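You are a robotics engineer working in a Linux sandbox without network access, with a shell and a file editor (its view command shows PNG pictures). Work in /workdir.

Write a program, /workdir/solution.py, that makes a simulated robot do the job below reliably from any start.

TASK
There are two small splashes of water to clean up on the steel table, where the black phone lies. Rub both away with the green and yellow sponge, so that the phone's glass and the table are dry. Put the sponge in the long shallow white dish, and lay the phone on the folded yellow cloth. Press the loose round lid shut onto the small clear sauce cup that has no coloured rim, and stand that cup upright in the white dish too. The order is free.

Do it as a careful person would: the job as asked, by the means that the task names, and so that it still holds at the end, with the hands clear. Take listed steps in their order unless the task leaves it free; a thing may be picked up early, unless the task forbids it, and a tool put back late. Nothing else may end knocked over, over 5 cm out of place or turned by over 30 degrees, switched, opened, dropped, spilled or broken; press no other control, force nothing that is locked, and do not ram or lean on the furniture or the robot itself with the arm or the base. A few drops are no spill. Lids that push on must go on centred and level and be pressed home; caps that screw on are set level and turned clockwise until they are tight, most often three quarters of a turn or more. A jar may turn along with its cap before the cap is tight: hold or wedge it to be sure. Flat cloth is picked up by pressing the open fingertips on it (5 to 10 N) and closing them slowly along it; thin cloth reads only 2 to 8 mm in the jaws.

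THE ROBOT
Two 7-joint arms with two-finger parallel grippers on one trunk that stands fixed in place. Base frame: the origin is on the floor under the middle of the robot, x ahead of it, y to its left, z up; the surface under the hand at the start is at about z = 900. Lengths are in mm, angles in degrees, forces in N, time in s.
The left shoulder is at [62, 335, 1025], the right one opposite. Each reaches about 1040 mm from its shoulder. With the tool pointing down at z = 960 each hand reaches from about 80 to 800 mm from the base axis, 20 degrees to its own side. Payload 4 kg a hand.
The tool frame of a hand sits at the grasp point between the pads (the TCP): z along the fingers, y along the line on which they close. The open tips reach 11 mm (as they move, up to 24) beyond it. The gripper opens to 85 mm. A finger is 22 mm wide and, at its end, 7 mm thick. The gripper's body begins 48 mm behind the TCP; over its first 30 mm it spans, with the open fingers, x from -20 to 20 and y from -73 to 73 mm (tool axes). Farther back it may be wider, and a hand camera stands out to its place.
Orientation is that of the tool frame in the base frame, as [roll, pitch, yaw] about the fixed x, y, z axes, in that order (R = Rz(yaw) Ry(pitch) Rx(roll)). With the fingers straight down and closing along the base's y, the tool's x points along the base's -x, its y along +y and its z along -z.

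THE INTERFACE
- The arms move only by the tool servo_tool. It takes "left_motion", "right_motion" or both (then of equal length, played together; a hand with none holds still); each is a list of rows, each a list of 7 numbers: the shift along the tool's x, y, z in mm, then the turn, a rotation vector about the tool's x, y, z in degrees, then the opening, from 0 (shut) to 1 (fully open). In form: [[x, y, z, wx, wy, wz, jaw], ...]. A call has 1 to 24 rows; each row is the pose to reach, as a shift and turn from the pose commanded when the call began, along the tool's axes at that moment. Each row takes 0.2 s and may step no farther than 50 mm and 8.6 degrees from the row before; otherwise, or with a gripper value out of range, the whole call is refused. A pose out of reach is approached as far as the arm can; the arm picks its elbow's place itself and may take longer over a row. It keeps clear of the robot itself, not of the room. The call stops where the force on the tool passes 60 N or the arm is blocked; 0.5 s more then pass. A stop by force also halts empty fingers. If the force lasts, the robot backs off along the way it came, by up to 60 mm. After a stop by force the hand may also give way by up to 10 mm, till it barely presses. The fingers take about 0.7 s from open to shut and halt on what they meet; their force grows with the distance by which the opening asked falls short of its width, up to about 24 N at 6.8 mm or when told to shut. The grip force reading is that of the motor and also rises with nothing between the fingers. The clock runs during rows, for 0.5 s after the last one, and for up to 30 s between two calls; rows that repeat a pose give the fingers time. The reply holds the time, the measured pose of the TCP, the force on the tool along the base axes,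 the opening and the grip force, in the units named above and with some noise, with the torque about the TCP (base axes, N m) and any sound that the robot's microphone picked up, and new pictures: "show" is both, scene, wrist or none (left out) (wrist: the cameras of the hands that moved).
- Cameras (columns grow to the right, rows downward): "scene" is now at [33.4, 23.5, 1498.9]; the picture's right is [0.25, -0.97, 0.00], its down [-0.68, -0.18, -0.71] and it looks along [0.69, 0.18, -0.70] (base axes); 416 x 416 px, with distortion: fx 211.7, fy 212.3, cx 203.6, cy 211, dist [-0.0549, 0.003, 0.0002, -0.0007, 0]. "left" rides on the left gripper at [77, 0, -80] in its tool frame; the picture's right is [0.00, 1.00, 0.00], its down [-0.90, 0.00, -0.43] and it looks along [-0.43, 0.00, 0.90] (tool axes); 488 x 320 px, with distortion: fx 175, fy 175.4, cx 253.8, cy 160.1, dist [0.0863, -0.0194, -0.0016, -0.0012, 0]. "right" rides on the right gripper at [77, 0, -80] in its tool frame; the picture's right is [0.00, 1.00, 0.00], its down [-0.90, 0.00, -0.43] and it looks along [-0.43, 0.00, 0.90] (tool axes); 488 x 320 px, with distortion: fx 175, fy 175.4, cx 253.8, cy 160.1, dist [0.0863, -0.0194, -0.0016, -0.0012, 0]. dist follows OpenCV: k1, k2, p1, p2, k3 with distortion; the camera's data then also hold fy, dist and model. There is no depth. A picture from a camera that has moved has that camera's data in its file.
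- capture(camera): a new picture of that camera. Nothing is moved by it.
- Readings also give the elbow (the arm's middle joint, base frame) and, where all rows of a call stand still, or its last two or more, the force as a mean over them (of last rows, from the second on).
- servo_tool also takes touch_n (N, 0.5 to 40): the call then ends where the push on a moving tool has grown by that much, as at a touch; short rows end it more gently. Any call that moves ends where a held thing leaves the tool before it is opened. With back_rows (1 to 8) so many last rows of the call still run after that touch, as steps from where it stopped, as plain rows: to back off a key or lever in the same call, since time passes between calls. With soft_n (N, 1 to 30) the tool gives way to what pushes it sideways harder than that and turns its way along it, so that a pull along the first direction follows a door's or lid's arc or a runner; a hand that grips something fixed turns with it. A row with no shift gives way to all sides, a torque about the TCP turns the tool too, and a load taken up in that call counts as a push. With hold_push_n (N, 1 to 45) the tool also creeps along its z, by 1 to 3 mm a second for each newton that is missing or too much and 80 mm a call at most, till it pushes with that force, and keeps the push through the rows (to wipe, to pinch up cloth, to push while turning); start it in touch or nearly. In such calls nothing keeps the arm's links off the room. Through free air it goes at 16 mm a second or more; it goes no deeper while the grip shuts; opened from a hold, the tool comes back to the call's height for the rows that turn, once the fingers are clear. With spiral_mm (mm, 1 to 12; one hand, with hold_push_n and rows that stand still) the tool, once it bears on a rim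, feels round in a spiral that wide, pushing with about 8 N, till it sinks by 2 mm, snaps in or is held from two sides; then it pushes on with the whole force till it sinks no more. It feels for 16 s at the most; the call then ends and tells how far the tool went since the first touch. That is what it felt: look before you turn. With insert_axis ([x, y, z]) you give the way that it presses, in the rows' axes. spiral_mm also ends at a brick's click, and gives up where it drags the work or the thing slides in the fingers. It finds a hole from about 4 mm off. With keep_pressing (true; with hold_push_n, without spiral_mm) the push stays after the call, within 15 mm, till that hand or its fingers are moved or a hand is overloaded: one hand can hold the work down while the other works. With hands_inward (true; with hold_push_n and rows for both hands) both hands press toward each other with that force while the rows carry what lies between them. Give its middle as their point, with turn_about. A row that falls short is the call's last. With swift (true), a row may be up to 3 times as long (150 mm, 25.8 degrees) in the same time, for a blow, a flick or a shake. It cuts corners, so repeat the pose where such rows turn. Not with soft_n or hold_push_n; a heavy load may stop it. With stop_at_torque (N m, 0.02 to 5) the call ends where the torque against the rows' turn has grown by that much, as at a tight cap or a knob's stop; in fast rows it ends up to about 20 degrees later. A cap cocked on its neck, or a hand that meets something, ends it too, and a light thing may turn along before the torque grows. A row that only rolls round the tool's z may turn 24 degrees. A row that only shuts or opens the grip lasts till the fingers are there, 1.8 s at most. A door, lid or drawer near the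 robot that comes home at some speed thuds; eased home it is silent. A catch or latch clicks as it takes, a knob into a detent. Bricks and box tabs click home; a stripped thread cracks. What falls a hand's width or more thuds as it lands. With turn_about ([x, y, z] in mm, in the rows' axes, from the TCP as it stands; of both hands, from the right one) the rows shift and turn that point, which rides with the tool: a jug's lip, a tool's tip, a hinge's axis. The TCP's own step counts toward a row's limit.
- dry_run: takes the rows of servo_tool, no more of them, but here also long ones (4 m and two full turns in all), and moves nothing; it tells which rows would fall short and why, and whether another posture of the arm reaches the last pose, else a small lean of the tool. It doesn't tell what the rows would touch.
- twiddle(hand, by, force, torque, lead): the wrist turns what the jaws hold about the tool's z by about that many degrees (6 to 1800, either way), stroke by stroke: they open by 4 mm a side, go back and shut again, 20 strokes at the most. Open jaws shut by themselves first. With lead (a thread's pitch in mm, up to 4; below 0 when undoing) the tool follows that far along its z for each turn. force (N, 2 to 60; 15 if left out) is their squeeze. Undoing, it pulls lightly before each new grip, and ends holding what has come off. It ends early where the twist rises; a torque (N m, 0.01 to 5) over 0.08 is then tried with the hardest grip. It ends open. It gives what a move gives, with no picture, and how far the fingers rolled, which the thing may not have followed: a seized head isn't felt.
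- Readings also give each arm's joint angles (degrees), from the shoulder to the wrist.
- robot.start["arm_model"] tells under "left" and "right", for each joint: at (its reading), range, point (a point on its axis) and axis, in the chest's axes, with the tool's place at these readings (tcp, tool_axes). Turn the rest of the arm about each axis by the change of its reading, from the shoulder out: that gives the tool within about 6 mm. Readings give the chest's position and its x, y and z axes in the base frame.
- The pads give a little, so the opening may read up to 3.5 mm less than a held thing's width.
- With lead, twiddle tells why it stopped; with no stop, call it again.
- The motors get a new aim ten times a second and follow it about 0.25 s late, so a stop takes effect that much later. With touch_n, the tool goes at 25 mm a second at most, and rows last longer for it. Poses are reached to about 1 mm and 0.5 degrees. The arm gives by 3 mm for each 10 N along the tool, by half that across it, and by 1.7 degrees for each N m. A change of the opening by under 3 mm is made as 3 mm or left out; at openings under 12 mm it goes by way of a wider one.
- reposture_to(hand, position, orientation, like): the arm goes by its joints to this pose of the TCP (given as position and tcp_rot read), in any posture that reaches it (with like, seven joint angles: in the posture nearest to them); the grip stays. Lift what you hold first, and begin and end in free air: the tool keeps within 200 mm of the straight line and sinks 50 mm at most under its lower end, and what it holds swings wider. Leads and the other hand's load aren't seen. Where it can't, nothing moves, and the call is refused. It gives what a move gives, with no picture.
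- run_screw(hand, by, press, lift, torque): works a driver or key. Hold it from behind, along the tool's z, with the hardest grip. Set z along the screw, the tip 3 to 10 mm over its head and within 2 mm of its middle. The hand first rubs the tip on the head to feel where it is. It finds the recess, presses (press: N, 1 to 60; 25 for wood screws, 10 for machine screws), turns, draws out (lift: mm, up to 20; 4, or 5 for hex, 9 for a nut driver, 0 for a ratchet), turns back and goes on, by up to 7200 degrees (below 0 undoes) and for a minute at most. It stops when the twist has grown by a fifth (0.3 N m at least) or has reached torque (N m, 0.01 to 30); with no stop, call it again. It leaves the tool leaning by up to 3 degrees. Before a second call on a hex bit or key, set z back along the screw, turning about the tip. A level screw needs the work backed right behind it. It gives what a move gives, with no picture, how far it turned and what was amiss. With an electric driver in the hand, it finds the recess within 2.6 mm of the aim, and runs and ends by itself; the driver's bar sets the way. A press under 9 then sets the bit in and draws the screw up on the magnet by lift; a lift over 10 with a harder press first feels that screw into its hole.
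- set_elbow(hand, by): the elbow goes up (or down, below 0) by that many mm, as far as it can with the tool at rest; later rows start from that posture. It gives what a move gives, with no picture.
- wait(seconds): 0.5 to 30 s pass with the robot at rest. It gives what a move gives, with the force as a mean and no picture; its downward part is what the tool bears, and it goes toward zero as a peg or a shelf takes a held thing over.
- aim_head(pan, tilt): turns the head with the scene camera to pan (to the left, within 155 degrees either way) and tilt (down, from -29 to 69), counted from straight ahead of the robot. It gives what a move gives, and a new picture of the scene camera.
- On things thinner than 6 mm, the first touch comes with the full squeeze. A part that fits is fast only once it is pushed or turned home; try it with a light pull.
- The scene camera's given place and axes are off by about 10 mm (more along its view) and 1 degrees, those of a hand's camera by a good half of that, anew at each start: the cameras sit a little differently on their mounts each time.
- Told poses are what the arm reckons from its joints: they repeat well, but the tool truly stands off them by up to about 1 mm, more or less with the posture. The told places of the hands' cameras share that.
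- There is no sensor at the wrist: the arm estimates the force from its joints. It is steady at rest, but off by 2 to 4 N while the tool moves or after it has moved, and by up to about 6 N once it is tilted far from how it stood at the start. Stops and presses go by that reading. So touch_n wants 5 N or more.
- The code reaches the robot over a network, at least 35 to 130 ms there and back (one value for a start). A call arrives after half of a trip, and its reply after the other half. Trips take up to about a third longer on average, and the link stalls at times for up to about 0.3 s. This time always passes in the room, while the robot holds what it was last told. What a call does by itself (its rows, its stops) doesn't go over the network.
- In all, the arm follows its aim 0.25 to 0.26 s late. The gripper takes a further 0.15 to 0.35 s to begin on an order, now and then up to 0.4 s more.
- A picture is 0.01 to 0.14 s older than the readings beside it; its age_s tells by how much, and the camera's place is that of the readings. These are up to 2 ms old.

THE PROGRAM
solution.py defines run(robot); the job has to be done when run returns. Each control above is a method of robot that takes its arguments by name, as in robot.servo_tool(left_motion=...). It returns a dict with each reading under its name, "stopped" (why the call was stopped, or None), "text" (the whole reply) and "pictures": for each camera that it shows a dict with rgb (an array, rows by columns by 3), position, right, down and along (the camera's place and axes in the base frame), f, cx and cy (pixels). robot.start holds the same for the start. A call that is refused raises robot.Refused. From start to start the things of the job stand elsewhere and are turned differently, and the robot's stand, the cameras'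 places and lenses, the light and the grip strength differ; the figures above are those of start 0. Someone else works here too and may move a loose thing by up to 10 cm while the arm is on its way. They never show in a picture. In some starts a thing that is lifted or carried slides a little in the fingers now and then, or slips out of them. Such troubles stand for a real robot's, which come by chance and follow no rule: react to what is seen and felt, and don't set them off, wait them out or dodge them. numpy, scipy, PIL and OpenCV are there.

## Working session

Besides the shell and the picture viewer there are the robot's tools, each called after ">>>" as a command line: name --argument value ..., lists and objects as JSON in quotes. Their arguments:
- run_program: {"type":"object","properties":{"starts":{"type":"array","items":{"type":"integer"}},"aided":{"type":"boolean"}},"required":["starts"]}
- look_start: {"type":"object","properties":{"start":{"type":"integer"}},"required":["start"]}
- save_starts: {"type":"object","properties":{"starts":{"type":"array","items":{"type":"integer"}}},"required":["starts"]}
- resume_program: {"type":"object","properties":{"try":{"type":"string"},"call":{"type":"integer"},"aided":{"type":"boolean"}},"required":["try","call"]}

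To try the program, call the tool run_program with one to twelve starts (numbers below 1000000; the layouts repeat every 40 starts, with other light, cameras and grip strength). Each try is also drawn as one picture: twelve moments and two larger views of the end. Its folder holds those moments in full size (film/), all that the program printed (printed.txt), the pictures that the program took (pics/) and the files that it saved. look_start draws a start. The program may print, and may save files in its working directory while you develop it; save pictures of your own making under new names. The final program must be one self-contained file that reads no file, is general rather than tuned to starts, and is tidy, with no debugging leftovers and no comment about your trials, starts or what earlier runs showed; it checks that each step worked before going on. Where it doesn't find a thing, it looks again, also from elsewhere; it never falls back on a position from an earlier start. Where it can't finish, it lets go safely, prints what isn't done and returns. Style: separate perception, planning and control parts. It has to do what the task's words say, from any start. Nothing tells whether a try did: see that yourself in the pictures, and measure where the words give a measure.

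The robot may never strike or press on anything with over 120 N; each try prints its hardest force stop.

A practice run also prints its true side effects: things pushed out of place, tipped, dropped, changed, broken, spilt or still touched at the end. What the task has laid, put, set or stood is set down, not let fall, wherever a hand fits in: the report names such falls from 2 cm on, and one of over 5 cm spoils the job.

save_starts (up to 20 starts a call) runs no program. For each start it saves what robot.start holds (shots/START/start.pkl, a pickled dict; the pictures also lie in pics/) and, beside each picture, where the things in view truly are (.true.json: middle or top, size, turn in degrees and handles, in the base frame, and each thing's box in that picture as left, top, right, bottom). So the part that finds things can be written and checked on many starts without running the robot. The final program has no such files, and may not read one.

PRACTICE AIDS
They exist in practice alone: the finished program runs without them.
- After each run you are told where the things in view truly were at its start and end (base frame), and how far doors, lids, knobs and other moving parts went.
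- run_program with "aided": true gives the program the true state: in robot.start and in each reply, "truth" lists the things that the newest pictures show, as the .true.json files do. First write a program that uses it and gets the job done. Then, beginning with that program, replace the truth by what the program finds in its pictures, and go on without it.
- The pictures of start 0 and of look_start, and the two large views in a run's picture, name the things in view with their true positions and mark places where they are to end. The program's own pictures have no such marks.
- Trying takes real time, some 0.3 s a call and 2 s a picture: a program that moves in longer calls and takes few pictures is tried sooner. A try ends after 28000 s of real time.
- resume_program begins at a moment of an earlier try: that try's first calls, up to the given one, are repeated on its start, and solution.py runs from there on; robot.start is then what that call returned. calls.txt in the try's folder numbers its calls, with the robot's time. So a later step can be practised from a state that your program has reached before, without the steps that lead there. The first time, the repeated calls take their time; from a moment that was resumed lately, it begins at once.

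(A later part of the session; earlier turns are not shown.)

View /workdir/dev/m1.png

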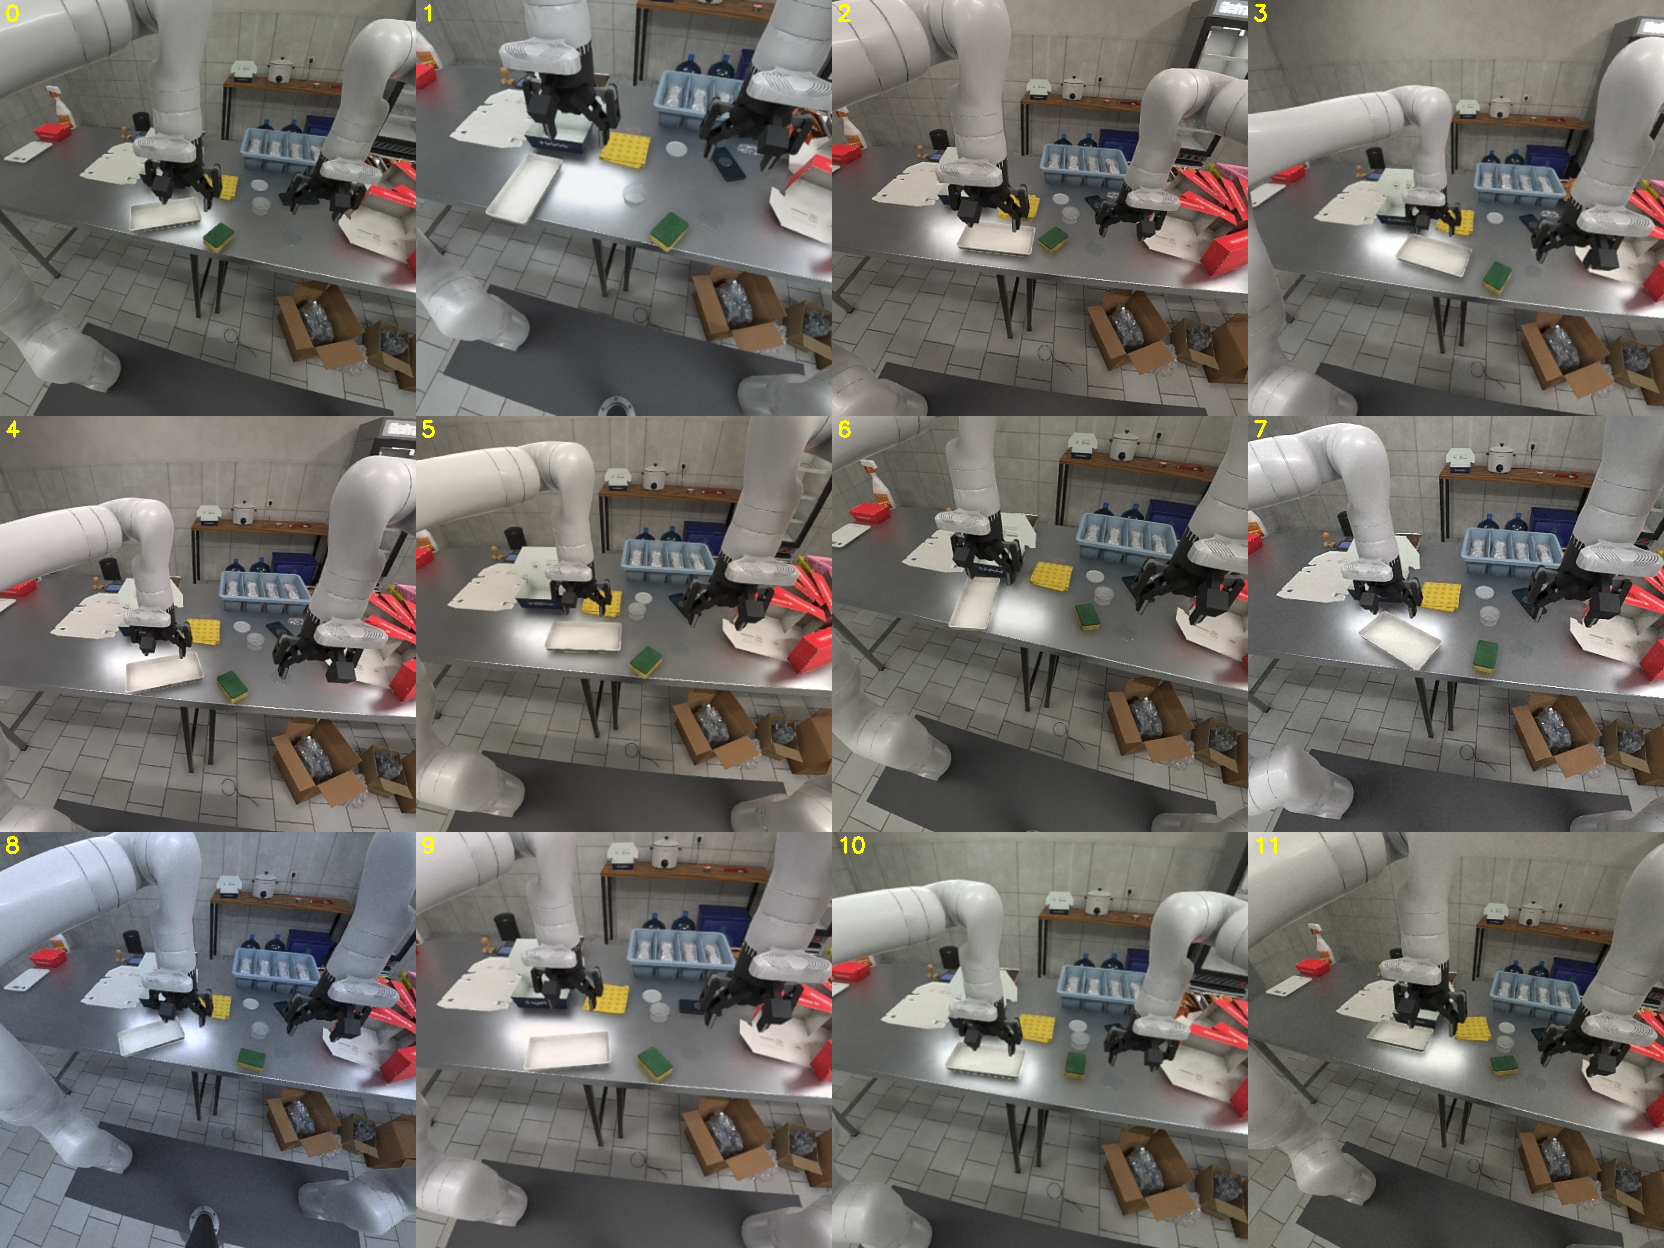

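View /workdir/dev/m2.png

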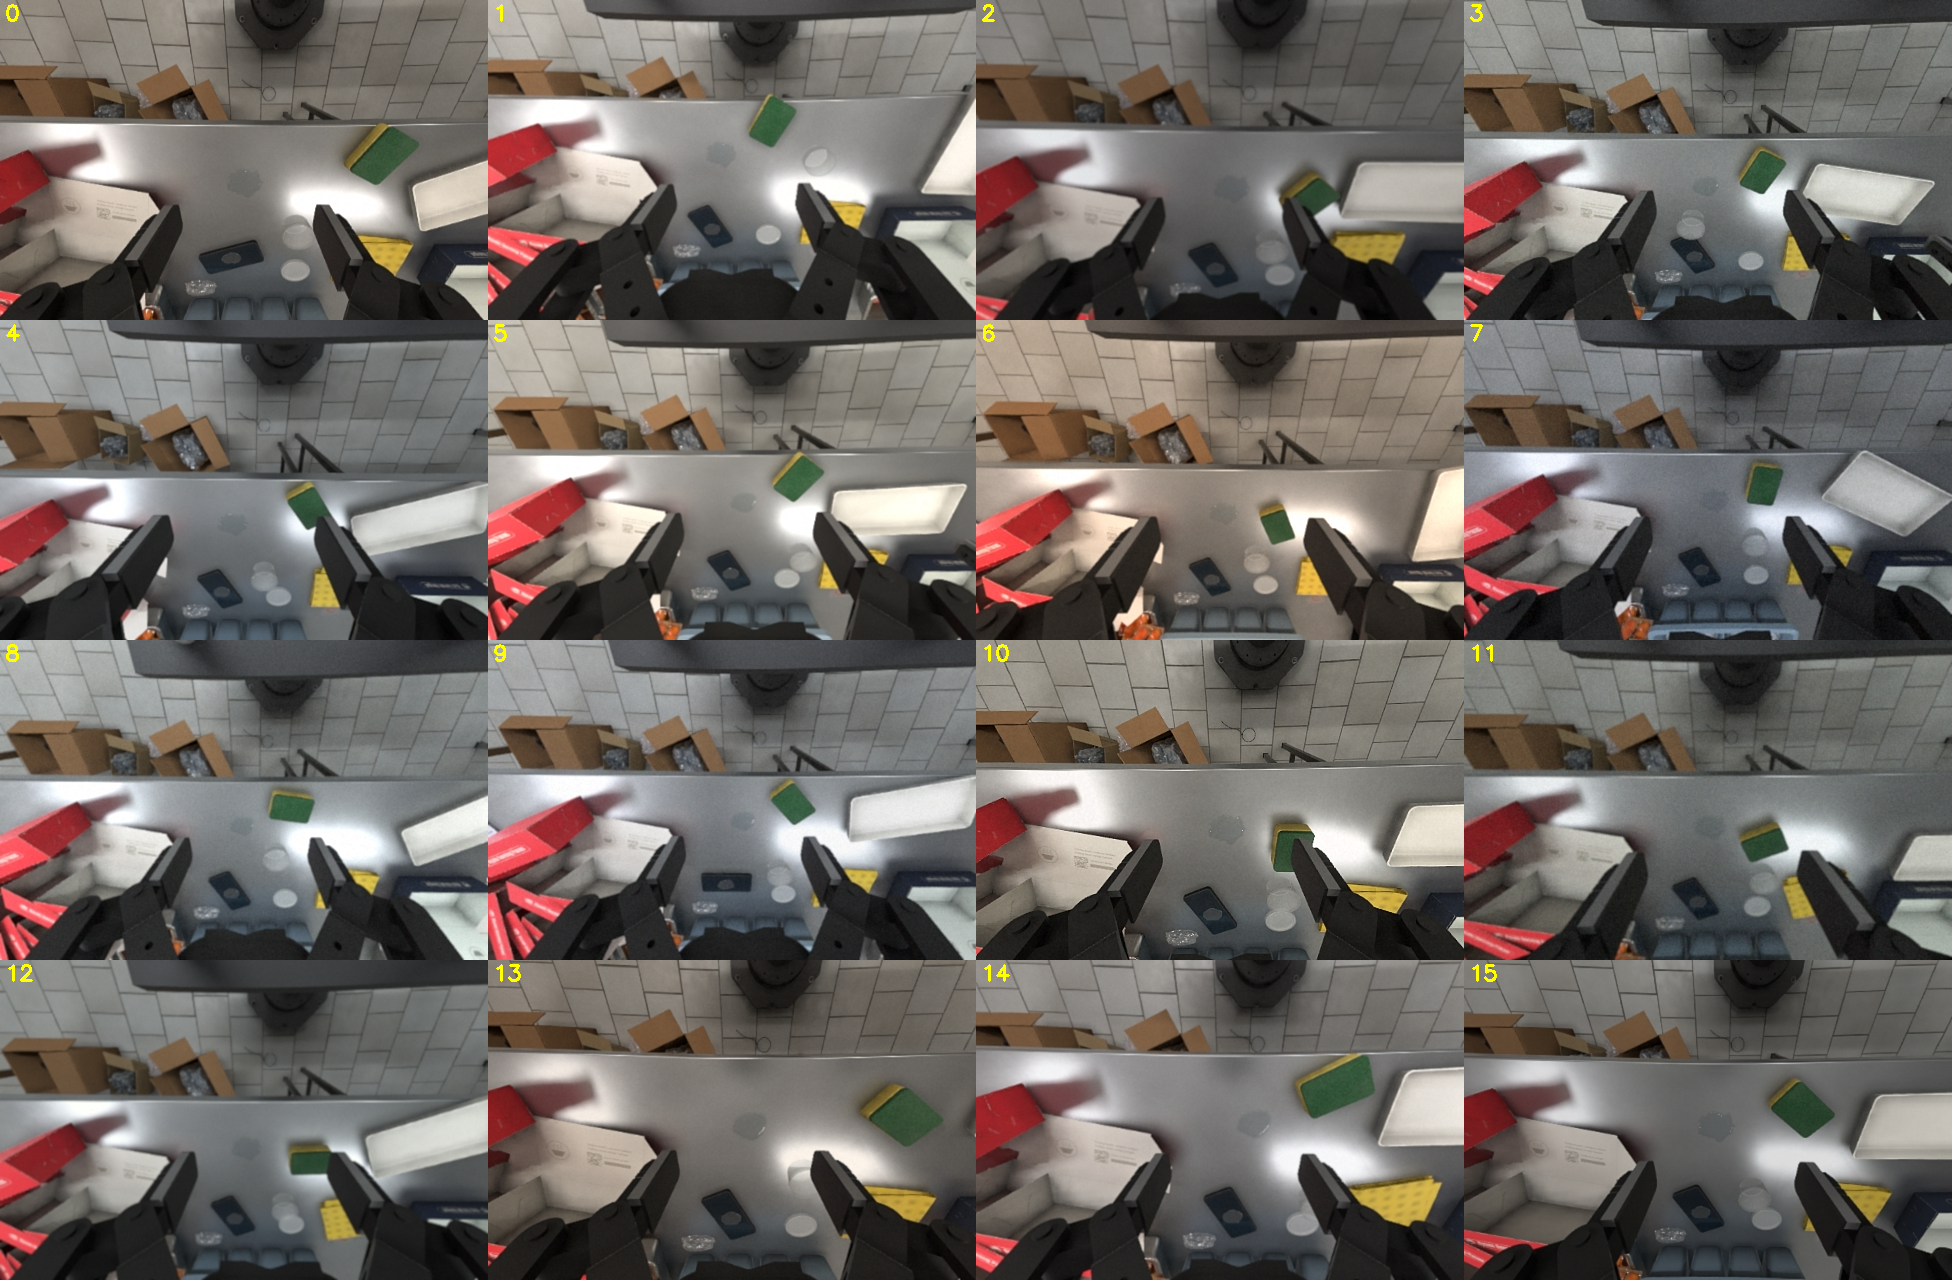

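```bash
cd /workdir; cat > dev/tab2.py <<'E'
import json,glob,pickle
for s in range(40):
    T={}
    for c in ['scene','left','right']:
        for t in json.load(open(f'shots/{s}/pics/000_{c}.true.json'))['things']:
            if 'centre' in t: T[t['name']]=t
    d=pickle.load(open(f'shots/{s}/start.pkl','rb'))
    print(s,[ (n,{k:v for k,v in T[n].items() if k not in('name','box')}) for n in ['sauce cup lid','crumpled wrapper'] if n in T], d['left_position'],d['right_position'],d['head pan, tilt'],[ (round(d['pictures'][c]['f']),d['pictures'][c]['rgb'].shape[:2]) for c in ['scene','left','right']])
    if s==3: print(T['rice meal box'],T['sponge'])
E
python3 dev/tab2.py | cut -c1-420
```

```text
0 [] [347.6, 144.2, 1187.7] [438.9, -136.9, 1138.0] [14.7, 44.6] [(212, (416, 416)), (175, (320, 488)), (175, (320, 488))]
1 [] [337.1, 167.1, 1218.7] [361.5, -104.5, 1207.3] [13.5, 54.4] [(245, (416, 416)), (175, (320, 488)), (175, (320, 488))]
2 [] [353.2, 131.8, 1187.5] [430.6, -161.4, 1115.3] [7.2, 40.9] [(211, (416, 416)), (175, (320, 488)), (175, (320, 488))]
3 [('sauce cup lid', {'centre': [780.0, -70.0, 905.0], 'size': [78.0, 78.0, 10.0], 'yaw': -90.0, 'tilt': 0, 'foot_top_z': [900.0, 909.0]})] [443.0, 123.9, 1115.2] [334.7, -171.4, 1178.8] [8.7, 38.2] [(200, (416, 416)), (175, (320, 488)), (175, (320, 488))]
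{'name': 'rice meal box', 'centre': [735.0, 345.0, 929.0], 'size': [212.0, 139.0, 57.0], 'yaw': -88.0, 'tilt': 0, 'foot_top_z': [900.0, 957.0], 'box': [399, 234, 507, 285]} {'name': 'sponge', 'centre': [457.0, -74.0, 916.0], 'corners': [[510.0, -67.0, 903.0], [431.0, -27.0, 917.0], [404.0, -81.0, 903.0], [484.0, -121.0, 903.0]], 'top_z': 932.0, 'box': [274, 146, 323, 195]}
4 [] [430.8, 160.4, 1116.2] [341.8, -156.4, 1174.8] [7.3, 38.4] [(218, (416, 416)), (175, (320, 488)), (175, (320, 488))]
5 [('sauce cup lid', {'centre': [780.0, -20.0, 905.0], 'size': [78.0, 78.0, 10.0], 'yaw': -90.0, 'tilt': 0, 'foot_top_z': [900.0, 909.0]})] [436.2, 145.1, 1116.0] [345.1, -149.8, 1191.5] [6.9, 45.9] [(215, (416, 416)), (175, (320, 488)), (175, (320, 488))]
6 [] [400.4, 226.4, 1171.7] [352.1, -132.3, 1207.8] [14.3, 50.2] [(225, (416, 416)), (175, (320, 488)), (175, (320, 488))]
7 [] [412.1, 204.7, 1116.1] [347.2, -145.1, 1206.4] [8.4, 48.2] [(229, (416, 416)), (175, (320, 488)), (175, (320, 488))]
8 [] [353.6, 128.3, 1168.3] [335.6, -169.9, 1199.0] [10.6, 51.0] [(192, (416, 416)), (175, (320, 488)), (175, (320, 488))]
9 [] [424.5, 175.1, 1148.9] [344.3, -152.7, 1202.4] [6.4, 48.8] [(239, (416, 416)), (175, (320, 488)), (175, (320, 488))]
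10 [] [419.5, 187.7, 1116.3] [436.5, -144.5, 1116.2] [11.5, 41.7] [(235, (416, 416)), (175, (320, 488)), (175, (320, 488))]
11 [] [339.3, 163.1, 1220.6] [352.1, -132.1, 1179.0] [16.5, 45.9] [(197, (416, 416)), (175, (320, 488)), (175, (320, 488))]
12 [] [351.2, 133.0, 1199.7] [333.3, -175.2, 1183.0] [5.0, 48.5] [(225, (416, 416)), (175, (320, 488)), (175, (320, 488))]
13 [('sauce cup lid', {'centre': [780.0, -20.0, 905.0], 'size': [78.0, 78.0, 10.0], 'yaw': -90.0, 'tilt': 0, 'foot_top_z': [900.0, 909.0]})] [419.7, 187.9, 1116.1] [429.4, -164.4, 1116.2] [14.3, 39.8] [(192, (416, 416)), (175, (320, 488)), (175, (320, 488))]
14 [('sauce cup lid', {'centre': [780.0, 30.0, 905.0], 'size': [78.0, 78.0, 10.0], 'yaw': -90.0, 'tilt': 0, 'foot_top_z': [900.0, 909.0]})] [392.8, 238.5, 1149.7] [437.0, -143.1, 1115.8] [14.0, 50.2] [(237, (416, 416)), (175, (320, 488)), (175, (320, 488))]
15 [('sauce cup lid', {'centre': [780.0, -70.0, 905.0], 'size': [78.0, 78.0, 10.0], 'yaw': -90.0, 'tilt': 0, 'foot_top_z': [900.0, 909.0]})] [353.8, 128.8, 1204.8] [418.3, -191.3, 1142.5] [2.9, 39.5] [(200, (416, 416)), (175, (320, 488)), (175, (320, 488))]
16 [] [359.4, 110.0, 1158.6] [351.9, -133.8, 1204.5] [10.6, 42.2] [(222, (416, 416)), (175, (320, 488)), (175, (320, 488))]
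17 [('sauce cup lid', {'centre': [730.0, 30.0, 905.0], 'size': [78.0, 78.0, 10.0], 'yaw': -90.0, 'tilt': 0, 'foot_top_z': [900.0, 909.0]})] [396.6, 232.7, 1116.0] [427.9, -166.0, 1116.1] [12.9, 51.9] [(242, (416, 416)), (175, (320, 488)), (175, (320, 488))]
18 [] [431.5, 160.0, 1140.0] [338.7, -164.9, 1178.8] [6.1, 51.4] [(219, (416, 416)), (175, (320, 488)), (175, (320, 488))]
19 [('sauce cup lid', {'centre': [730.0, -70.0, 905.0], 'size': [78.0, 78.0, 10.0], 'yaw': -90.0, 'tilt': 0, 'foot_top_z': [900.0, 909.0]}), ('crumpled wrapper', {'centre': [792.0, -325.0, 911.0], 'size': [85.0, 50.0, 22.0], 'yaw': -90.0, 'tilt': 0, 'foot_top_z': [900.0, 922.0]})] [444.9, 115.3, 1115.8] [417.2, -193.4, 1116.5] [6.5, 51.8] [(243, (416, 416)), (175, (320, 488)), (175, (320, 488))]
20 [('sauce cup lid', {'centre': [780.0, -70.0, 905.0], 'size': [78.0, 78.0, 10.0], 'yaw': -90.0, 'tilt': 0, 'foot_top_z': [900.0, 909.0]})] [351.6, 134.3, 1153.3] [417.1, -194.7, 1116.3] [13.5, 43.2] [(242, (416, 416)), (175, (320, 488)), (175, (320, 488))]
21 [] [412.1, 203.9, 1116.2] [348.6, -140.4, 1200.1] [6.8, 53.9] [(245, (416, 416)), (175, (320, 488)), (175, (320, 488))]
22 [] [350.0, 138.3, 1157.1] [358.0, -114.7, 1207.0] [14.6, 50.8] [(218, (416, 416)), (175, (320, 488)), (175, (320, 488))]
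23 [('sauce cup lid', {'centre': [780.0, 30.0, 905.0], 'size': [78.0, 78.0, 10.0], 'yaw': -90.0, 'tilt': 0, 'foot_top_z': [900.0, 909.0]})] [422.2, 182.2, 1116.5] [444.3, -116.9, 1115.9] [13.9, 38.9] [(199, (416, 416)), (175, (320, 488)), (175, (320, 488))]
24 [('sauce cup lid', {'centre': [730.0, -70.0, 905.0], 'size': [78.0, 78.0, 10.0], 'yaw': -90.0, 'tilt': 0, 'foot_top_z': [900.0, 909.0]})] [438.7, 137.2, 1116.0] [333.1, -175.9, 1220.8] [9.5, 48.4] [(217, (416, 416)), (175, (320, 488)), (175, (320, 488))]
25 [] [337.3, 167.8, 1172.5] [366.4, -85.5, 1143.6] [14.7, 42.3] [(227, (416, 416)), (175, (320, 488)), (175, (320, 488))]
26 [('sauce cup lid', {'centre': [780.0, 30.0, 905.0], 'size': [78.0, 78.0, 10.0], 'yaw': -90.0, 'tilt': 0, 'foot_top_z': [900.0, 909.0]})] [416.3, 195.8, 1155.6] [445.4, -114.5, 1116.0] [18.8, 52.4] [(199, (416, 416)), (175, (320, 488)), (175, (320, 488))]
27 [] [331.7, 178.4, 1218.5] [353.9, -128.2, 1191.4] [10.9, 52.2] [(200, (416, 416)), (175, (320, 488)), (175, (320, 488))]
28 [] [436.6, 144.5, 1116.4] [417.7, -192.5, 1140.3] [4.4, 48.6] [(240, (416, 416)), (175, (320, 488)), (175, (320, 488))]
29 [('sauce cup lid', {'centre': [780.0, -20.0, 905.0], 'size': [78.0, 78.0, 10.0], 'yaw': -90.0, 'tilt': 0, 'foot_top_z': [900.0, 909.0]})] [411.2, 206.0, 1116.6] [437.1, -142.0, 1116.7] [-1.1, 57.6] [(190, (416, 416)), (175, (320, 488)), (175, (320, 488))]
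30 [] [328.7, 183.8, 1218.5] [369.0, -72.0, 1173.4] [19.5, 35.2] [(197, (416, 416)), (175, (320, 488)), (175, (320, 488))]
31 [] [333.2, 174.0, 1221.8] [347.8, -142.6, 1167.2] [9.0, 43.9] [(243, (416, 416)), (175, (320, 488)), (175, (320, 488))]
32 [] [427.0, 170.9, 1116.7] [333.3, -173.9, 1219.8] [10.6, 51.8] [(217, (416, 416)), (175, (320, 488)), (175, (320, 488))]
33 [] [359.7, 111.2, 1148.2] [349.6, -137.2, 1165.2] [3.5, 47.0] [(204, (416, 416)), (175, (320, 488)), (175, (320, 488))]
34 [] [391.3, 241.1, 1172.2] [359.7, -109.1, 1146.7] [17.0, 44.6] [(204, (416, 416)), (175, (320, 488)), (175, (320, 488))]
35 [('sauce cup lid', {'centre': [780.0, -20.0, 905.0], 'size': [78.0, 78.0, 10.0], 'yaw': -90.0, 'tilt': 0, 'foot_top_z': [900.0, 909.0]})] [390.2, 242.9, 1168.2] [427.7, -168.7, 1116.3] [14.8, 34.2] [(191, (416, 416)), (175, (320, 488)), (175, (320, 488))]
36 [('sauce cup lid', {'centre': [780.0, -20.0, 905.0], 'size': [78.0, 78.0, 10.0], 'yaw': -90.0, 'tilt': 0, 'foot_top_z': [900.0, 909.0]})] [414.5, 199.3, 1115.3] [429.5, -164.9, 1137.5] [7.7, 51.6] [(238, (416, 416)), (175, (320, 488)), (175, (320, 488))]
37 [('sauce cup lid', {'centre': [730.0, -20.0, 905.0], 'size': [78.0, 78.0, 10.0], 'yaw': -90.0, 'tilt': 0, 'foot_top_z': [900.0, 909.0]})] [422.6, 181.9, 1150.0] [328.6, -182.9, 1218.2] [6.5, 50.3] [(218, (416, 416)), (175, (320, 488)), (175, (320, 488))]
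38 [] [363.8, 281.2, 1185.8] [365.1, -90.9, 1155.8] [18.3, 41.7] [(200, (416, 416)), (175, (320, 488)), (175, (320, 488))]
39 [] [420.6, 185.1, 1138.0] [348.2, -142.3, 1193.5] [10.4, 38.7] [(202, (416, 416)), (175, (320, 488)), (175, (320, 488))]
```

```bash
cd /workdir; python3 -c "
import pickle,cv2,numpy as np
ims=[]
for s in [13,38]:
    d=pickle.load(open(f'shots/{s}/start.pkl','rb'))
    im=d['pictures']['right']['rgb'][:,:,::-1]
    ims.append(cv2.resize(im,None,fx=2.6,fy=2.6,interpolation=cv2.INTER_CUBIC))
cv2.imwrite('dev/v.png',np.vstack(ims))
"
```

```text
(no output)
```

View /workdir/dev/v.png

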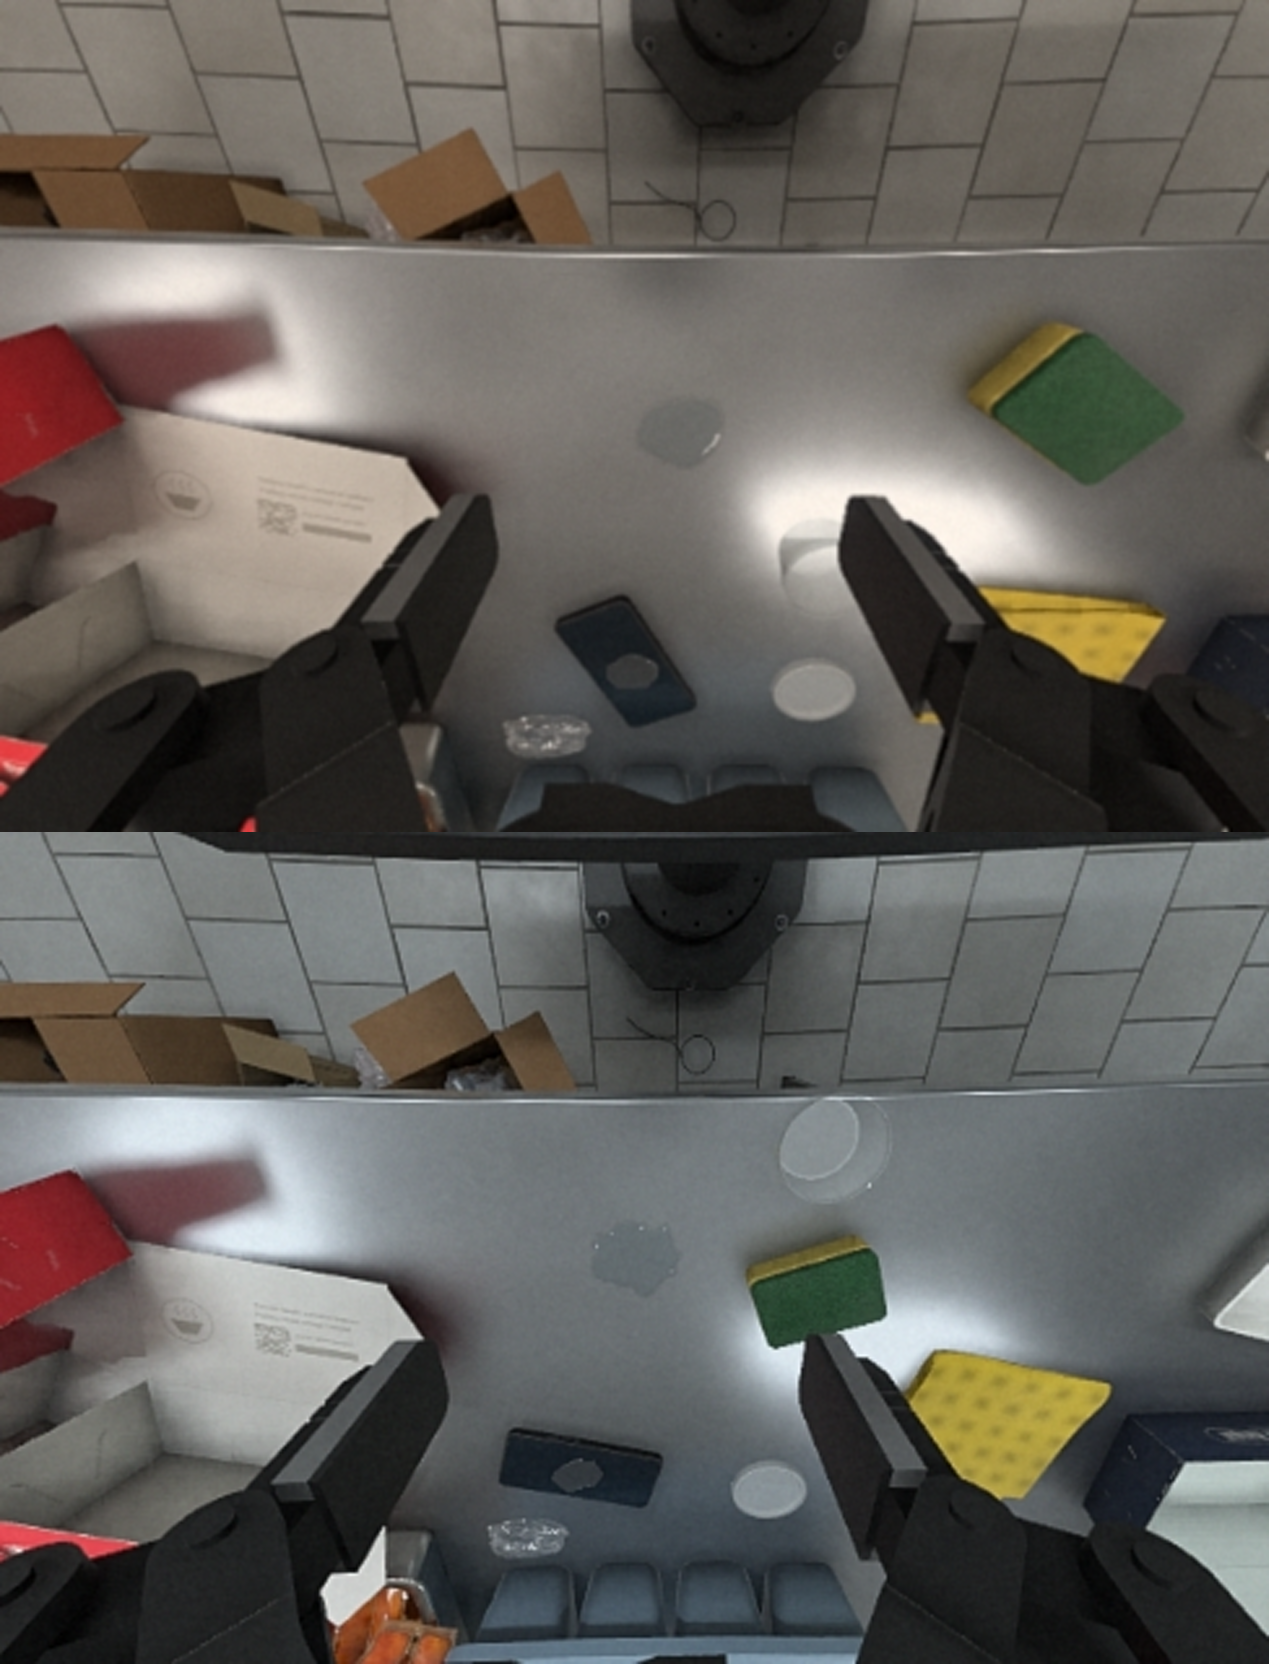

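```bash
cd /workdir; cat > dev/kin.py <<'E'
import numpy as np, pickle
from scipy.spatial.transform import Rotation as Rot
d=pickle.load(open('shots/0/start.pkl','rb'))
for h in ['left','right']:
    m=d['arm_model'][h]
    P=np.array(m['point']); 
    print(h,np.linalg.norm(P[3]-P[1]),np.linalg.norm(P[5]-P[3]),np.linalg.norm(np.array(m['tcp'])-P[5]),np.linalg.norm(P[5]-P[1]))
for s in range(0,12):
    d=pickle.load(open(f'shots/{s}/start.pkl','rb'))
    for h in ['left','right']:
        p=d['pictures'][h]
        R=Rot.from_euler('xyz',d[h+'_tcp_rot'],degrees=True).as_matrix()
        print(s,h,np.round(R.T@(p['position']-np.array(d[h+'_position'])),1),np.round(R.T@p['along'],3),np.round(R.T@p['right'],3),p['f'],p['fy'],p['cx'],p['cy'],p['dist'], d[h+'_joint angles'])
E
python3 dev/kin.py
```

```text
left 420.72597970650685 314.41897207388746 309.5000161550884 584.1148003603402
right 420.7613218916396 314.43081910016394 309.50027463638867 600.9908568356094
0 left [ 77.5  -0.6 -79.2] [-0.431  0.001  0.902] [-0.001  1.    -0.001] 175.0 175.4 253.8 160.1 [ 0.0863 -0.0194 -0.0016 -0.0012  0.    ] [20.5, 4.9, -13.8, 75.5, 1.2, 99.7, 146.0]
0 right [ 77.    0.1 -80.4] [-0.432  0.001  0.902] [ 0.     1.    -0.001] 175.0 175.4 253.8 160.1 [ 0.0863 -0.0194 -0.0016 -0.0012  0.    ] [4.8, 18.2, -33.0, 70.7, 9.8, 93.8, 144.3]
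1 left [ 77.2  -0.7 -78.7] [-0.432 -0.001  0.902] [-0.002  1.     0.001] 175.0 175.4 253.8 160.1 [ 0.0863 -0.0194 -0.0016 -0.0012  0.    ] [27.1, 2.5, -3.3, 72.2, 0.2, 105.2, 149.6]
1 right [ 77.5   0.4 -80.5] [-0.431 -0.002  0.902] [-0.002  1.     0.001] 175.0 175.4 253.8 160.1 [ 0.0863 -0.0194 -0.0016 -0.0012  0.    ] [35.5, 9.9, -1.5, 65.9, 0.3, 104.3, 143.1]
2 left [ 76.1  -0.  -79. ] [-0.43   0.     0.903] [ 0.     1.    -0.001] 175.0 175.4 253.8 160.1 [ 0.0863 -0.0194 -0.0016 -0.0012  0.    ] [29.4, 6.1, -5.1, 74.1, 0.5, 99.7, 145.5]
2 right [ 77.3  -0.4 -80.4] [-0.43   0.001  0.903] [ 0.001  1.    -0.   ] 175.0 175.4 253.8 160.1 [ 0.0863 -0.0194 -0.0016 -0.0012  0.    ] [-4.5, 16.8, -40.3, 78.0, 10.7, 89.1, 145.2]
3 left [ 77.   -0.9 -79.4] [-0.429 -0.002  0.903] [0.001 1.    0.002] 175.0 175.4 253.8 160.1 [ 0.0863 -0.0194 -0.0016 -0.0012  0.    ] [8.2, 19.2, -29.9, 73.1, 9.4, 90.2, 143.3]
3 right [ 77.1   0.4 -80.6] [-0.429 -0.001  0.903] [0.    1.    0.002] 175.0 175.4 253.8 160.1 [ 0.0863 -0.0194 -0.0016 -0.0012  0.    ] [20.0, 1.1, -10.0, 81.0, 0.2, 97.9, 150.0]
4 left [ 76.8  -1.2 -78.7] [-0.432  0.     0.902] [-0.001  1.    -0.001] 175.0 175.4 253.8 160.1 [ 0.0863 -0.0194 -0.0016 -0.0012  0.    ] [3.5, 15.0, -28.7, 78.1, 7.2, 88.7, 148.6]
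4 right [ 77.2   0.3 -80.4] [-0.432 -0.     0.902] [-0.  1. -0.] 175.0 175.4 253.8 160.1 [ 0.0863 -0.0194 -0.0016 -0.0012  0.    ] [31.1, 2.6, -0.3, 80.2, 0.0, 97.1, 148.6]
5 left [ 77.6  -0.6 -79.2] [-0.43   0.     0.903] [-0.  1. -0.] 175.0 175.4 253.8 160.1 [ 0.0863 -0.0194 -0.0016 -0.0012  0.    ] [1.2, 17.6, -35.7, 76.0, 10.1, 89.5, 144.4]
5 right [ 77.    0.6 -80.5] [-0.429 -0.001  0.903] [-0.001  1.     0.001] 175.0 175.4 253.8 160.1 [ 0.0863 -0.0194 -0.0016 -0.0012  0.    ] [30.9, 3.8, -1.3, 75.8, 0.2, 100.3, 147.8]
6 left [ 77.5  -0.6 -79.3] [-0.429  0.     0.903] [-0.  1. -0.] 175.0 175.4 253.8 160.1 [ 0.0863 -0.0194 -0.0016 -0.0012  0.    ] [-1.3, 7.0, -21.4, 76.5, 2.7, 96.9, 160.4]
6 right [ 76.8   0.1 -80.6] [-0.43  -0.     0.903] [-0.001  1.     0.   ] 175.0 175.4 253.8 160.1 [ 0.0863 -0.0194 -0.0016 -0.0012  0.    ] [33.2, 6.4, -0.8, 69.9, 0.0, 103.6, 146.1]
7 left [ 76.9   0.8 -79. ] [-0.43   0.001  0.903] [ 0.001  1.    -0.001] 175.0 175.4 253.8 160.1 [ 0.0863 -0.0194 -0.0016 -0.0012  0.    ] [-33.4, 24.4, -80.3, 83.2, 24.0, 92.2, 134.9]
7 right [ 76.4  -0.6 -80.5] [-0.431  0.002  0.902] [ 0.002  1.    -0.001] 175.0 175.4 253.8 160.1 [ 0.0863 -0.0194 -0.0016 -0.0012  0.    ] [32.3, 4.9, -0.3, 71.8, 0.0, 103.3, 147.4]
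8 left [ 76.7   0.9 -79.2] [-0.429 -0.002  0.903] [-0.001  1.     0.002] 175.0 175.4 253.8 160.1 [ 0.0863 -0.0194 -0.0016 -0.0012  0.    ] [23.2, 6.5, -12.9, 77.3, 1.5, 96.4, 144.1]
8 right [ 74.4  -0.8 -75.3] [-0.43  -0.001  0.903] [-0.001  1.     0.001] 175.0 175.4 253.8 160.1 [ 0.0863 -0.0194 -0.0016 -0.0012  0.    ] [30.7, 1.5, 0.8, 76.9, 0.0, 101.6, 150.2]
9 left [ 77.    0.9 -79. ] [-0.429  0.001  0.903] [ 0.001  1.    -0.   ] 175.0 175.4 253.8 160.1 [ 0.0863 -0.0194 -0.0016 -0.0012  0.    ] [1.4, 13.4, -29.0, 74.1, 6.5, 94.2, 150.9]
9 right [ 75.8  -0.7 -78.4] [-0.428  0.     0.904] [-0.001  1.    -0.   ] 175.0 175.4 253.8 160.1 [ 0.0863 -0.0194 -0.0016 -0.0012  0.    ] [30.1, 3.8, -1.8, 73.9, 0.2, 102.3, 148.0]
10 left [ 76.9  -0.7 -79. ] [-0.429  0.     0.903] [0.003 1.    0.001] 175.0 175.4 253.8 160.1 [ 0.0863 -0.0194 -0.0016 -0.0012  0.    ] [-12.3, 14.2, -44.5, 81.4, 9.9, 88.3, 148.4]
10 right [ 77.    0.4 -79.9] [-0.43   0.     0.903] [0.001 1.    0.   ] 175.0 175.4 253.8 160.1 [ 0.0863 -0.0194 -0.0016 -0.0012  0.    ] [0.4, 18.0, -37.1, 75.7, 10.8, 89.7, 143.7]
11 left [ 76.4   0.5 -79.1] [-0.43  -0.001  0.903] [-0.  1.  0.] 175.0 175.4 253.8 160.1 [ 0.0863 -0.0194 -0.0016 -0.0012  0.    ] [32.3, 3.1, 1.8, 71.2, -0.1, 105.7, 149.5]
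11 right [ 76.9  -0.5 -80.1] [-0.43  -0.001  0.903] [0.    1.    0.001] 175.0 175.4 253.8 160.1 [ 0.0863 -0.0194 -0.0016 -0.0012  0.    ] [33.9, 5.7, -0.1, 76.1, 0.1, 98.2, 146.2]
```

```bash
cd /workdir; cat > dev/core0.py <<'E'
import numpy as np, pickle, cv2, math
from scipy.spatial.transform import Rotation as Rot

def tool_rot(heading, lean=0.0, lean_dir=None):
    """heading: direction of tool +x (camera side); lean: fingers point toward lean_dir by that angle"""
    h=math.radians(heading)
    R=np.array([[math.cos(h),math.sin(h),0],[math.sin(h),-math.cos(h),0],[0,0,-1.0]])
    if lean:
        d=math.radians(heading if lean_dir is None else lean_dir)
        R=Rot.from_rotvec(math.radians(lean)*np.array([math.sin(d),-math.cos(d),0])).as_matrix()@R
    return R

LOG=[]
class Arm:
    def __init__(s,robot,name,reply=None):
        s.robot=robot; s.name=name; s.read(reply or robot.start); s.jaw=min(1,s.opening/85)
        s.cp=s.p.copy(); s.cR=s.R.copy()
    def read(s,r):
        n=s.name; s.last=r
        s.p=np.array(r[n+'_position'],float); s.R=Rot.from_euler('xyz',r[n+'_tcp_rot'],degrees=True).as_matrix()
        s.F=np.array(r[n+'_force']); s.opening=r[n+'_opening']; s.q=np.array(r[n+'_joint angles']); s.gf=r[n+'_gripper_force']
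    def rows(s,poses,jaw=None):
        jaw=s.jaw if jaw is None else jaw
        return [list(s.cR.T@(p-s.cp))+list(Rot.from_matrix(s.cR.T@R).as_rotvec(degrees=True))+[jaw] for p,R in poses]
    def send(s,poses,jaw=None,**kw):
        rows=[[float(v) for v in r] for r in s.rows(poses,jaw)]
        r=s.robot.servo_tool(**{s.name+'_motion':rows},**kw)
        if jaw is not None: s.jaw=jaw
        s.read(r); s.cp,s.cR=poses[-1][0].copy(),poses[-1][1].copy()
        if r['stopped']: s.cp,s.cR=s.p.copy(),s.R.copy()
        return r
    def line(s,p,R=None,step=45,turn=8,p0=None,R0=None):
        p0=s.cp if p0 is None else p0; R0=s.cR if R0 is None else R0
        R=R0 if R is None else R; p=np.array(p,float)
        w=Rot.from_matrix(R0.T@R).as_rotvec()
        n=max(1,math.ceil(np.linalg.norm(p-p0)/step),math.ceil(np.degrees(np.linalg.norm(w))/turn))
        return [(p0+(p-p0)*k/n,R0@Rot.from_rotvec(w*k/n).as_matrix()) for k in range(1,n+1)]
    def go(s,p,R=None,jaw=None,step=45,turn=8,**kw):
        P=s.line(p,R,step,turn)
        for i in range(0,len(P),20):
            r=s.send(P[i:i+20],jaw,**kw)
            if r['stopped']: break
        return r
    def grip(s,w,n=1,**kw):
        return s.send([(s.cp,s.cR)]*n,w/85,**kw)
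    def say(s,tag=''):
        r=s.last
        print(tag,s.name,'t',r.get('time'),'p',s.p,'err',np.round(s.p-s.cp,1),'aerr',np.round(Rot.from_matrix(s.R@s.cR.T).as_rotvec(degrees=True),1),'F',s.F,'T',r[s.name+'_ft_torque'],'open',s.opening,'gf',s.gf,'q',s.q,'stop',r['stopped'])
def snap(robot,cam,tag=''):
    r=robot.capture(camera=cam); r['tag']=tag; LOG.append(r); return r
def dump():
    pickle.dump(LOG,open('log.pkl','wb'))
E
cat > dev/e1.py <<'E'
def run(robot):
    L=Arm(robot,'left'); R=Arm(robot,'right')
    LOG.append(robot.start)
    L.go([400,420,1200],tool_rot(-90)); L.say(); print(L.last['text'])
    R.go([400,-380,1220],tool_rot(90)); R.say()
    L.go([400,450,1200],tool_rot(0)); L.say()
    R.go([400,-420,1220],tool_rot(0)); R.say()
    r=robot.aim_head(pan=0,tilt=45); r['tag']='head'; LOG.append(r); print(r['text'])
    for p,h,l in [([550,-150,1150],0,0),([600,-100,1150],20,25),([700,-100,1100],20,25),([760,-40,1020],20,25),([740,-170,1000],20,25),([560,-150,1000],20,25),([620,-40,1020],20,25)]:
        R.go(p,tool_rot(h,l)); R.say(); r=snap(robot,'right')
    print(r['text']); print(r.keys())
    R.go([400,-420,1220],tool_rot(0)); R.say()
    for p,h,l in [([550,250,1150],0,0),([550,250,1150],-10,25),([700,150,1100],-15,25),([480,300,1050],-15,25),([460,100,1020],-15,25)]:
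        L.go(p,tool_rot(h,l)); L.say(); r=snap(robot,'left')
    dump()
E
cat dev/core0.py dev/e1.py > solution.py
```

```text
(no output)
```

>>> run_program --starts '[0]' --aided true

```text
start 0: the program ran to its end; ended at 44 s after 30 calls; force stops 0; side effects: none; picture: runs/004_start0/film.png
truly, at the start (base frame, mm): sponge middle [489.0, 93.0, 916.0]; ladle rest top [548.0, 311.0, 904.0], turned 27.0 degrees; sauce cup middle [674.0, -34.0, 920.0], turned 93.0 degrees; ladle rest middle [548.0, 311.0, 912.0], turned 27.0 degrees; mobile phone middle [781.0, -188.0, 904.0], turned 19.0 degrees; folded cleaning cloth middle [780.0, 155.0, 910.0], turned -90.0 degrees; lid side flap middle [640.0, -332.0, 933.0], turned to 15.7 degrees (shut 104.0, open 0.0); box lid middle [615.0, -444.0, 916.0], turned to 7.8 degrees (shut 98.0, open 0.0); fried-chicken box middle [699.0, -465.0, 987.0], turned 80.0 degrees
truly, at the end (base frame, mm): sponge middle [489.0, 93.0, 916.0]; ladle rest top [548.0, 311.0, 904.0], turned 27.0 degrees; sauce cup middle [674.0, -34.0, 920.0], turned 93.0 degrees; ladle rest middle [548.0, 311.0, 912.0], turned 27.0 degrees; mobile phone middle [781.0, -188.0, 904.0], turned 19.0 degrees; folded cleaning cloth middle [780.0, 155.0, 910.0], turned -90.0 degrees; box lid middle [529.0, -618.0, 961.0], turned to 98.4 degrees (shut 98.0, open 0.0); fried-chicken box middle [558.0, -606.0, 959.0], turned -67.0 degrees; box lid middle [615.0, -444.0, 916.0], turned to 7.8 degrees (shut 98.0, open 0.0); lid side flap middle [640.0, -332.0, 933.0], turned to 15.7 degrees (shut 104.0, open 0.0); fried-chicken box middle [699.0, -465.0, 987.0], turned 80.0 degrees; box lid middle [638.0, -492.0, 916.0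], turned to 9.8 degrees (shut 98.0, open 0.0); lid side flap middle [600.0, -559.0, 908.0], turned to 1.3 degrees (shut 104.0, open 0.0); sauce cup lid middle [830.0, -20.0, 905.0], turned -90.0 degrees; fried-chicken box middle [704.0, -550.0, 982.0], turned 54.0 degrees; lid side flap middle [874.0, 275.0, 1016.0], turned to -0.0 degrees (shut 101.0, open 0.0)
truly, parts that move: lid side flap turns from 104 (shut) to 0 (open) degrees: 15.7 at the start, 15.7 to 15.7 on the way, 15.7 at the end; box lid turns from 98 (shut) to 0 (open) degrees: 7.8 at the start, 7.8 to 7.8 on the way, 7.8 at the end; box lid turns from 98 (shut) to 0 (open) degrees: 98.4 at the start, 98.4 to 98.4 on the way, 98.4 at the end; lid side flap turns from 104 (shut) to 0 (open) degrees: 15.7 at the start, 15.7 to 15.7 on the way, 15.7 at the end; box lid turns from 98 (shut) to 0 (open) degrees: 7.8 at the start, 7.8 to 7.8 on the way, 7.8 at the end; box lid turns from 98 (shut) to 0 (open) degrees: 9.8 at the start, 9.8 to 9.8 on the way, 9.8 at the end; lid side flap turns from 104 (shut) to 0 (open) degrees: 1.3 at the start, 1.3 to 1.3 on the way, 1.3 at the end; lid side flap turns from 104 (shut) to 0 (open) degrees: 3.6 at the start, 3.6 to 3.6 on the way, 3.6 at the end
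2  -9.   45.4   4.7 103.5 -22.5] stop None
 right t 18.8 p [ 599.8 -100.  1151.3] err [-0.2  0.   1.3] aerr [-0.  -0.  -0.1] F [ 1.1  0.1 -0.7] T [-0.08, -0.02, 0.11] open 85.1 gf 0.1 q [ 15.4  20.4 -13.4  68.    8.3  67.3  -8.6] stop None
 right t 20.0 p [ 699.8  -99.9 1101.4] err [-0.2  0.1  1.4] aerr [ 0.1  0.1 -0.1] F [ 1.   1.9 -2.1] T [-0.24, 0.11, -0.12] open 85.1 gf 0.0 q [ 14.   34.7 -12.1  54.1   8.6  66.9  -4.3] stop None
 right t 21.2 p [ 760.7  -38.9 1022.8] err [0.7 1.1 2.8] aerr [-0.1 -0.1 -0.1] F [0.8 1.5 0.5] T [-0.23, 0.03, -0.17] open 85.1 gf 0.0 q [19.7 48.7 -9.9 42.  10.5 64.9 -7.1] stop None
 right t 23.1 p [ 741.2 -168.7  999. ] err [ 1.2  1.3 -1. ] aerr [-0.  -0.  -0.1] F [ 2.3 -0.9  0.3] T [0.12, 0.44, 0.32] open 85.1 gf 0.0 q [  5.3  39.8 -13.1  64.1   7.2  52.1   3.1] stop None
 right t 25.5 p [ 560.5 -149.3 1000.3] err [0.5 0.7 0.3] aerr [-0.  -0.  -0.1] F [ 1.3  1.8 -1.3] T [-0.28, 0.22, 0.13] open 85.1 gf 0.1 q [  8.1  17.9 -15.1 100.4   8.7  37.5  -7.4] stop None
 right t 27.5 p [ 620.6  -40.6 1021. ] err [ 0.6 -0.6  1. ] aerr [-0.  -0.  -0.1] F [ 1.6  2.  -0.6] T [-0.4, 0.18, -0.06] open 85.1 gf 0.1 q [ 21.7  29.3 -12.2  78.3  14.1  49.  -18.2] stop None
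taken
dict_keys(['stopped', 'text', 'taken', 'truth', 'pictures', 'tag'])
 right t 31.2 p [ 400.3 -420.1 1219.4] err [ 0.3 -0.1 -0.6] aerr [-0.   0.   0.1] F [1.  0.3 1.2] T [-0.05, 0.35, -0.06] open 85.1 gf 0.0 q [-1.420e+01  6.700e+00  1.000e+00  6.740e+01 -1.000e-01  1.059e+02
  1.530e+01] stop None
 left t 33.7 p [ 549.8  251.5 1151. ] err [-0.2  1.5  1. ] aerr [-0.1 -0.1 -0.1] F [ 1.5  1.5 -0.4] T [-0.21, 0.24, 0.01] open 85.1 gf 0.1 q [ 14.5  26.3  11.   53.2  -5.  100.8  -5.5] stop None
 left t 35.9 p [ 550.2  249.5 1149.6] err [ 0.2 -0.5 -0.4] aerr [-0.1  0.2  0.2] F [ 1.   1.9 -0.5] T [-0.2, 0.24, -0.11] open 85.1 gf 0.0 q [16.2  7.   8.6 85.2 -2.1 63.1  2.3] stop None
 left t 38.2 p [ 699.7  150.  1101.7] err [-0.3  0.   1.7] aerr [ 0.1 -0.1 -0.1] F [ 1.9 -0.7 -0.9] T [0.21, 0.25, 0.06] open 85.1 gf 0.0 q [20.2 31.2  8.8 59.4 -5.5 64.6  2.7] stop None
 left t 41.0 p [ 480.5  299.2 1049.7] err [ 0.5 -0.8 -0.3] aerr [ 0.1 -0.  -0.3] F [-1.2  0.1 -0.7] T [0.04, -0.01, 0.07] open 85.1 gf 0.0 q [ 8.800e+00 -1.000e-01  9.600e+00  1.116e+02 -9.400e+00  4.470e+01
  2.140e+01] stop None
 left t 43.5 p [ 460.1  100.6 1020.5] err [0.1 0.6 0.5] aerr [ 0.1 -0.1 -0.3] F [ 1.9 -0.7 -1.1] T [0.1, 0.3, -0.01] open 85.1 gf 0.0 q [ 30.    7.7  -6.1 108.9  14.7  40.7 -29.9] stop None
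```

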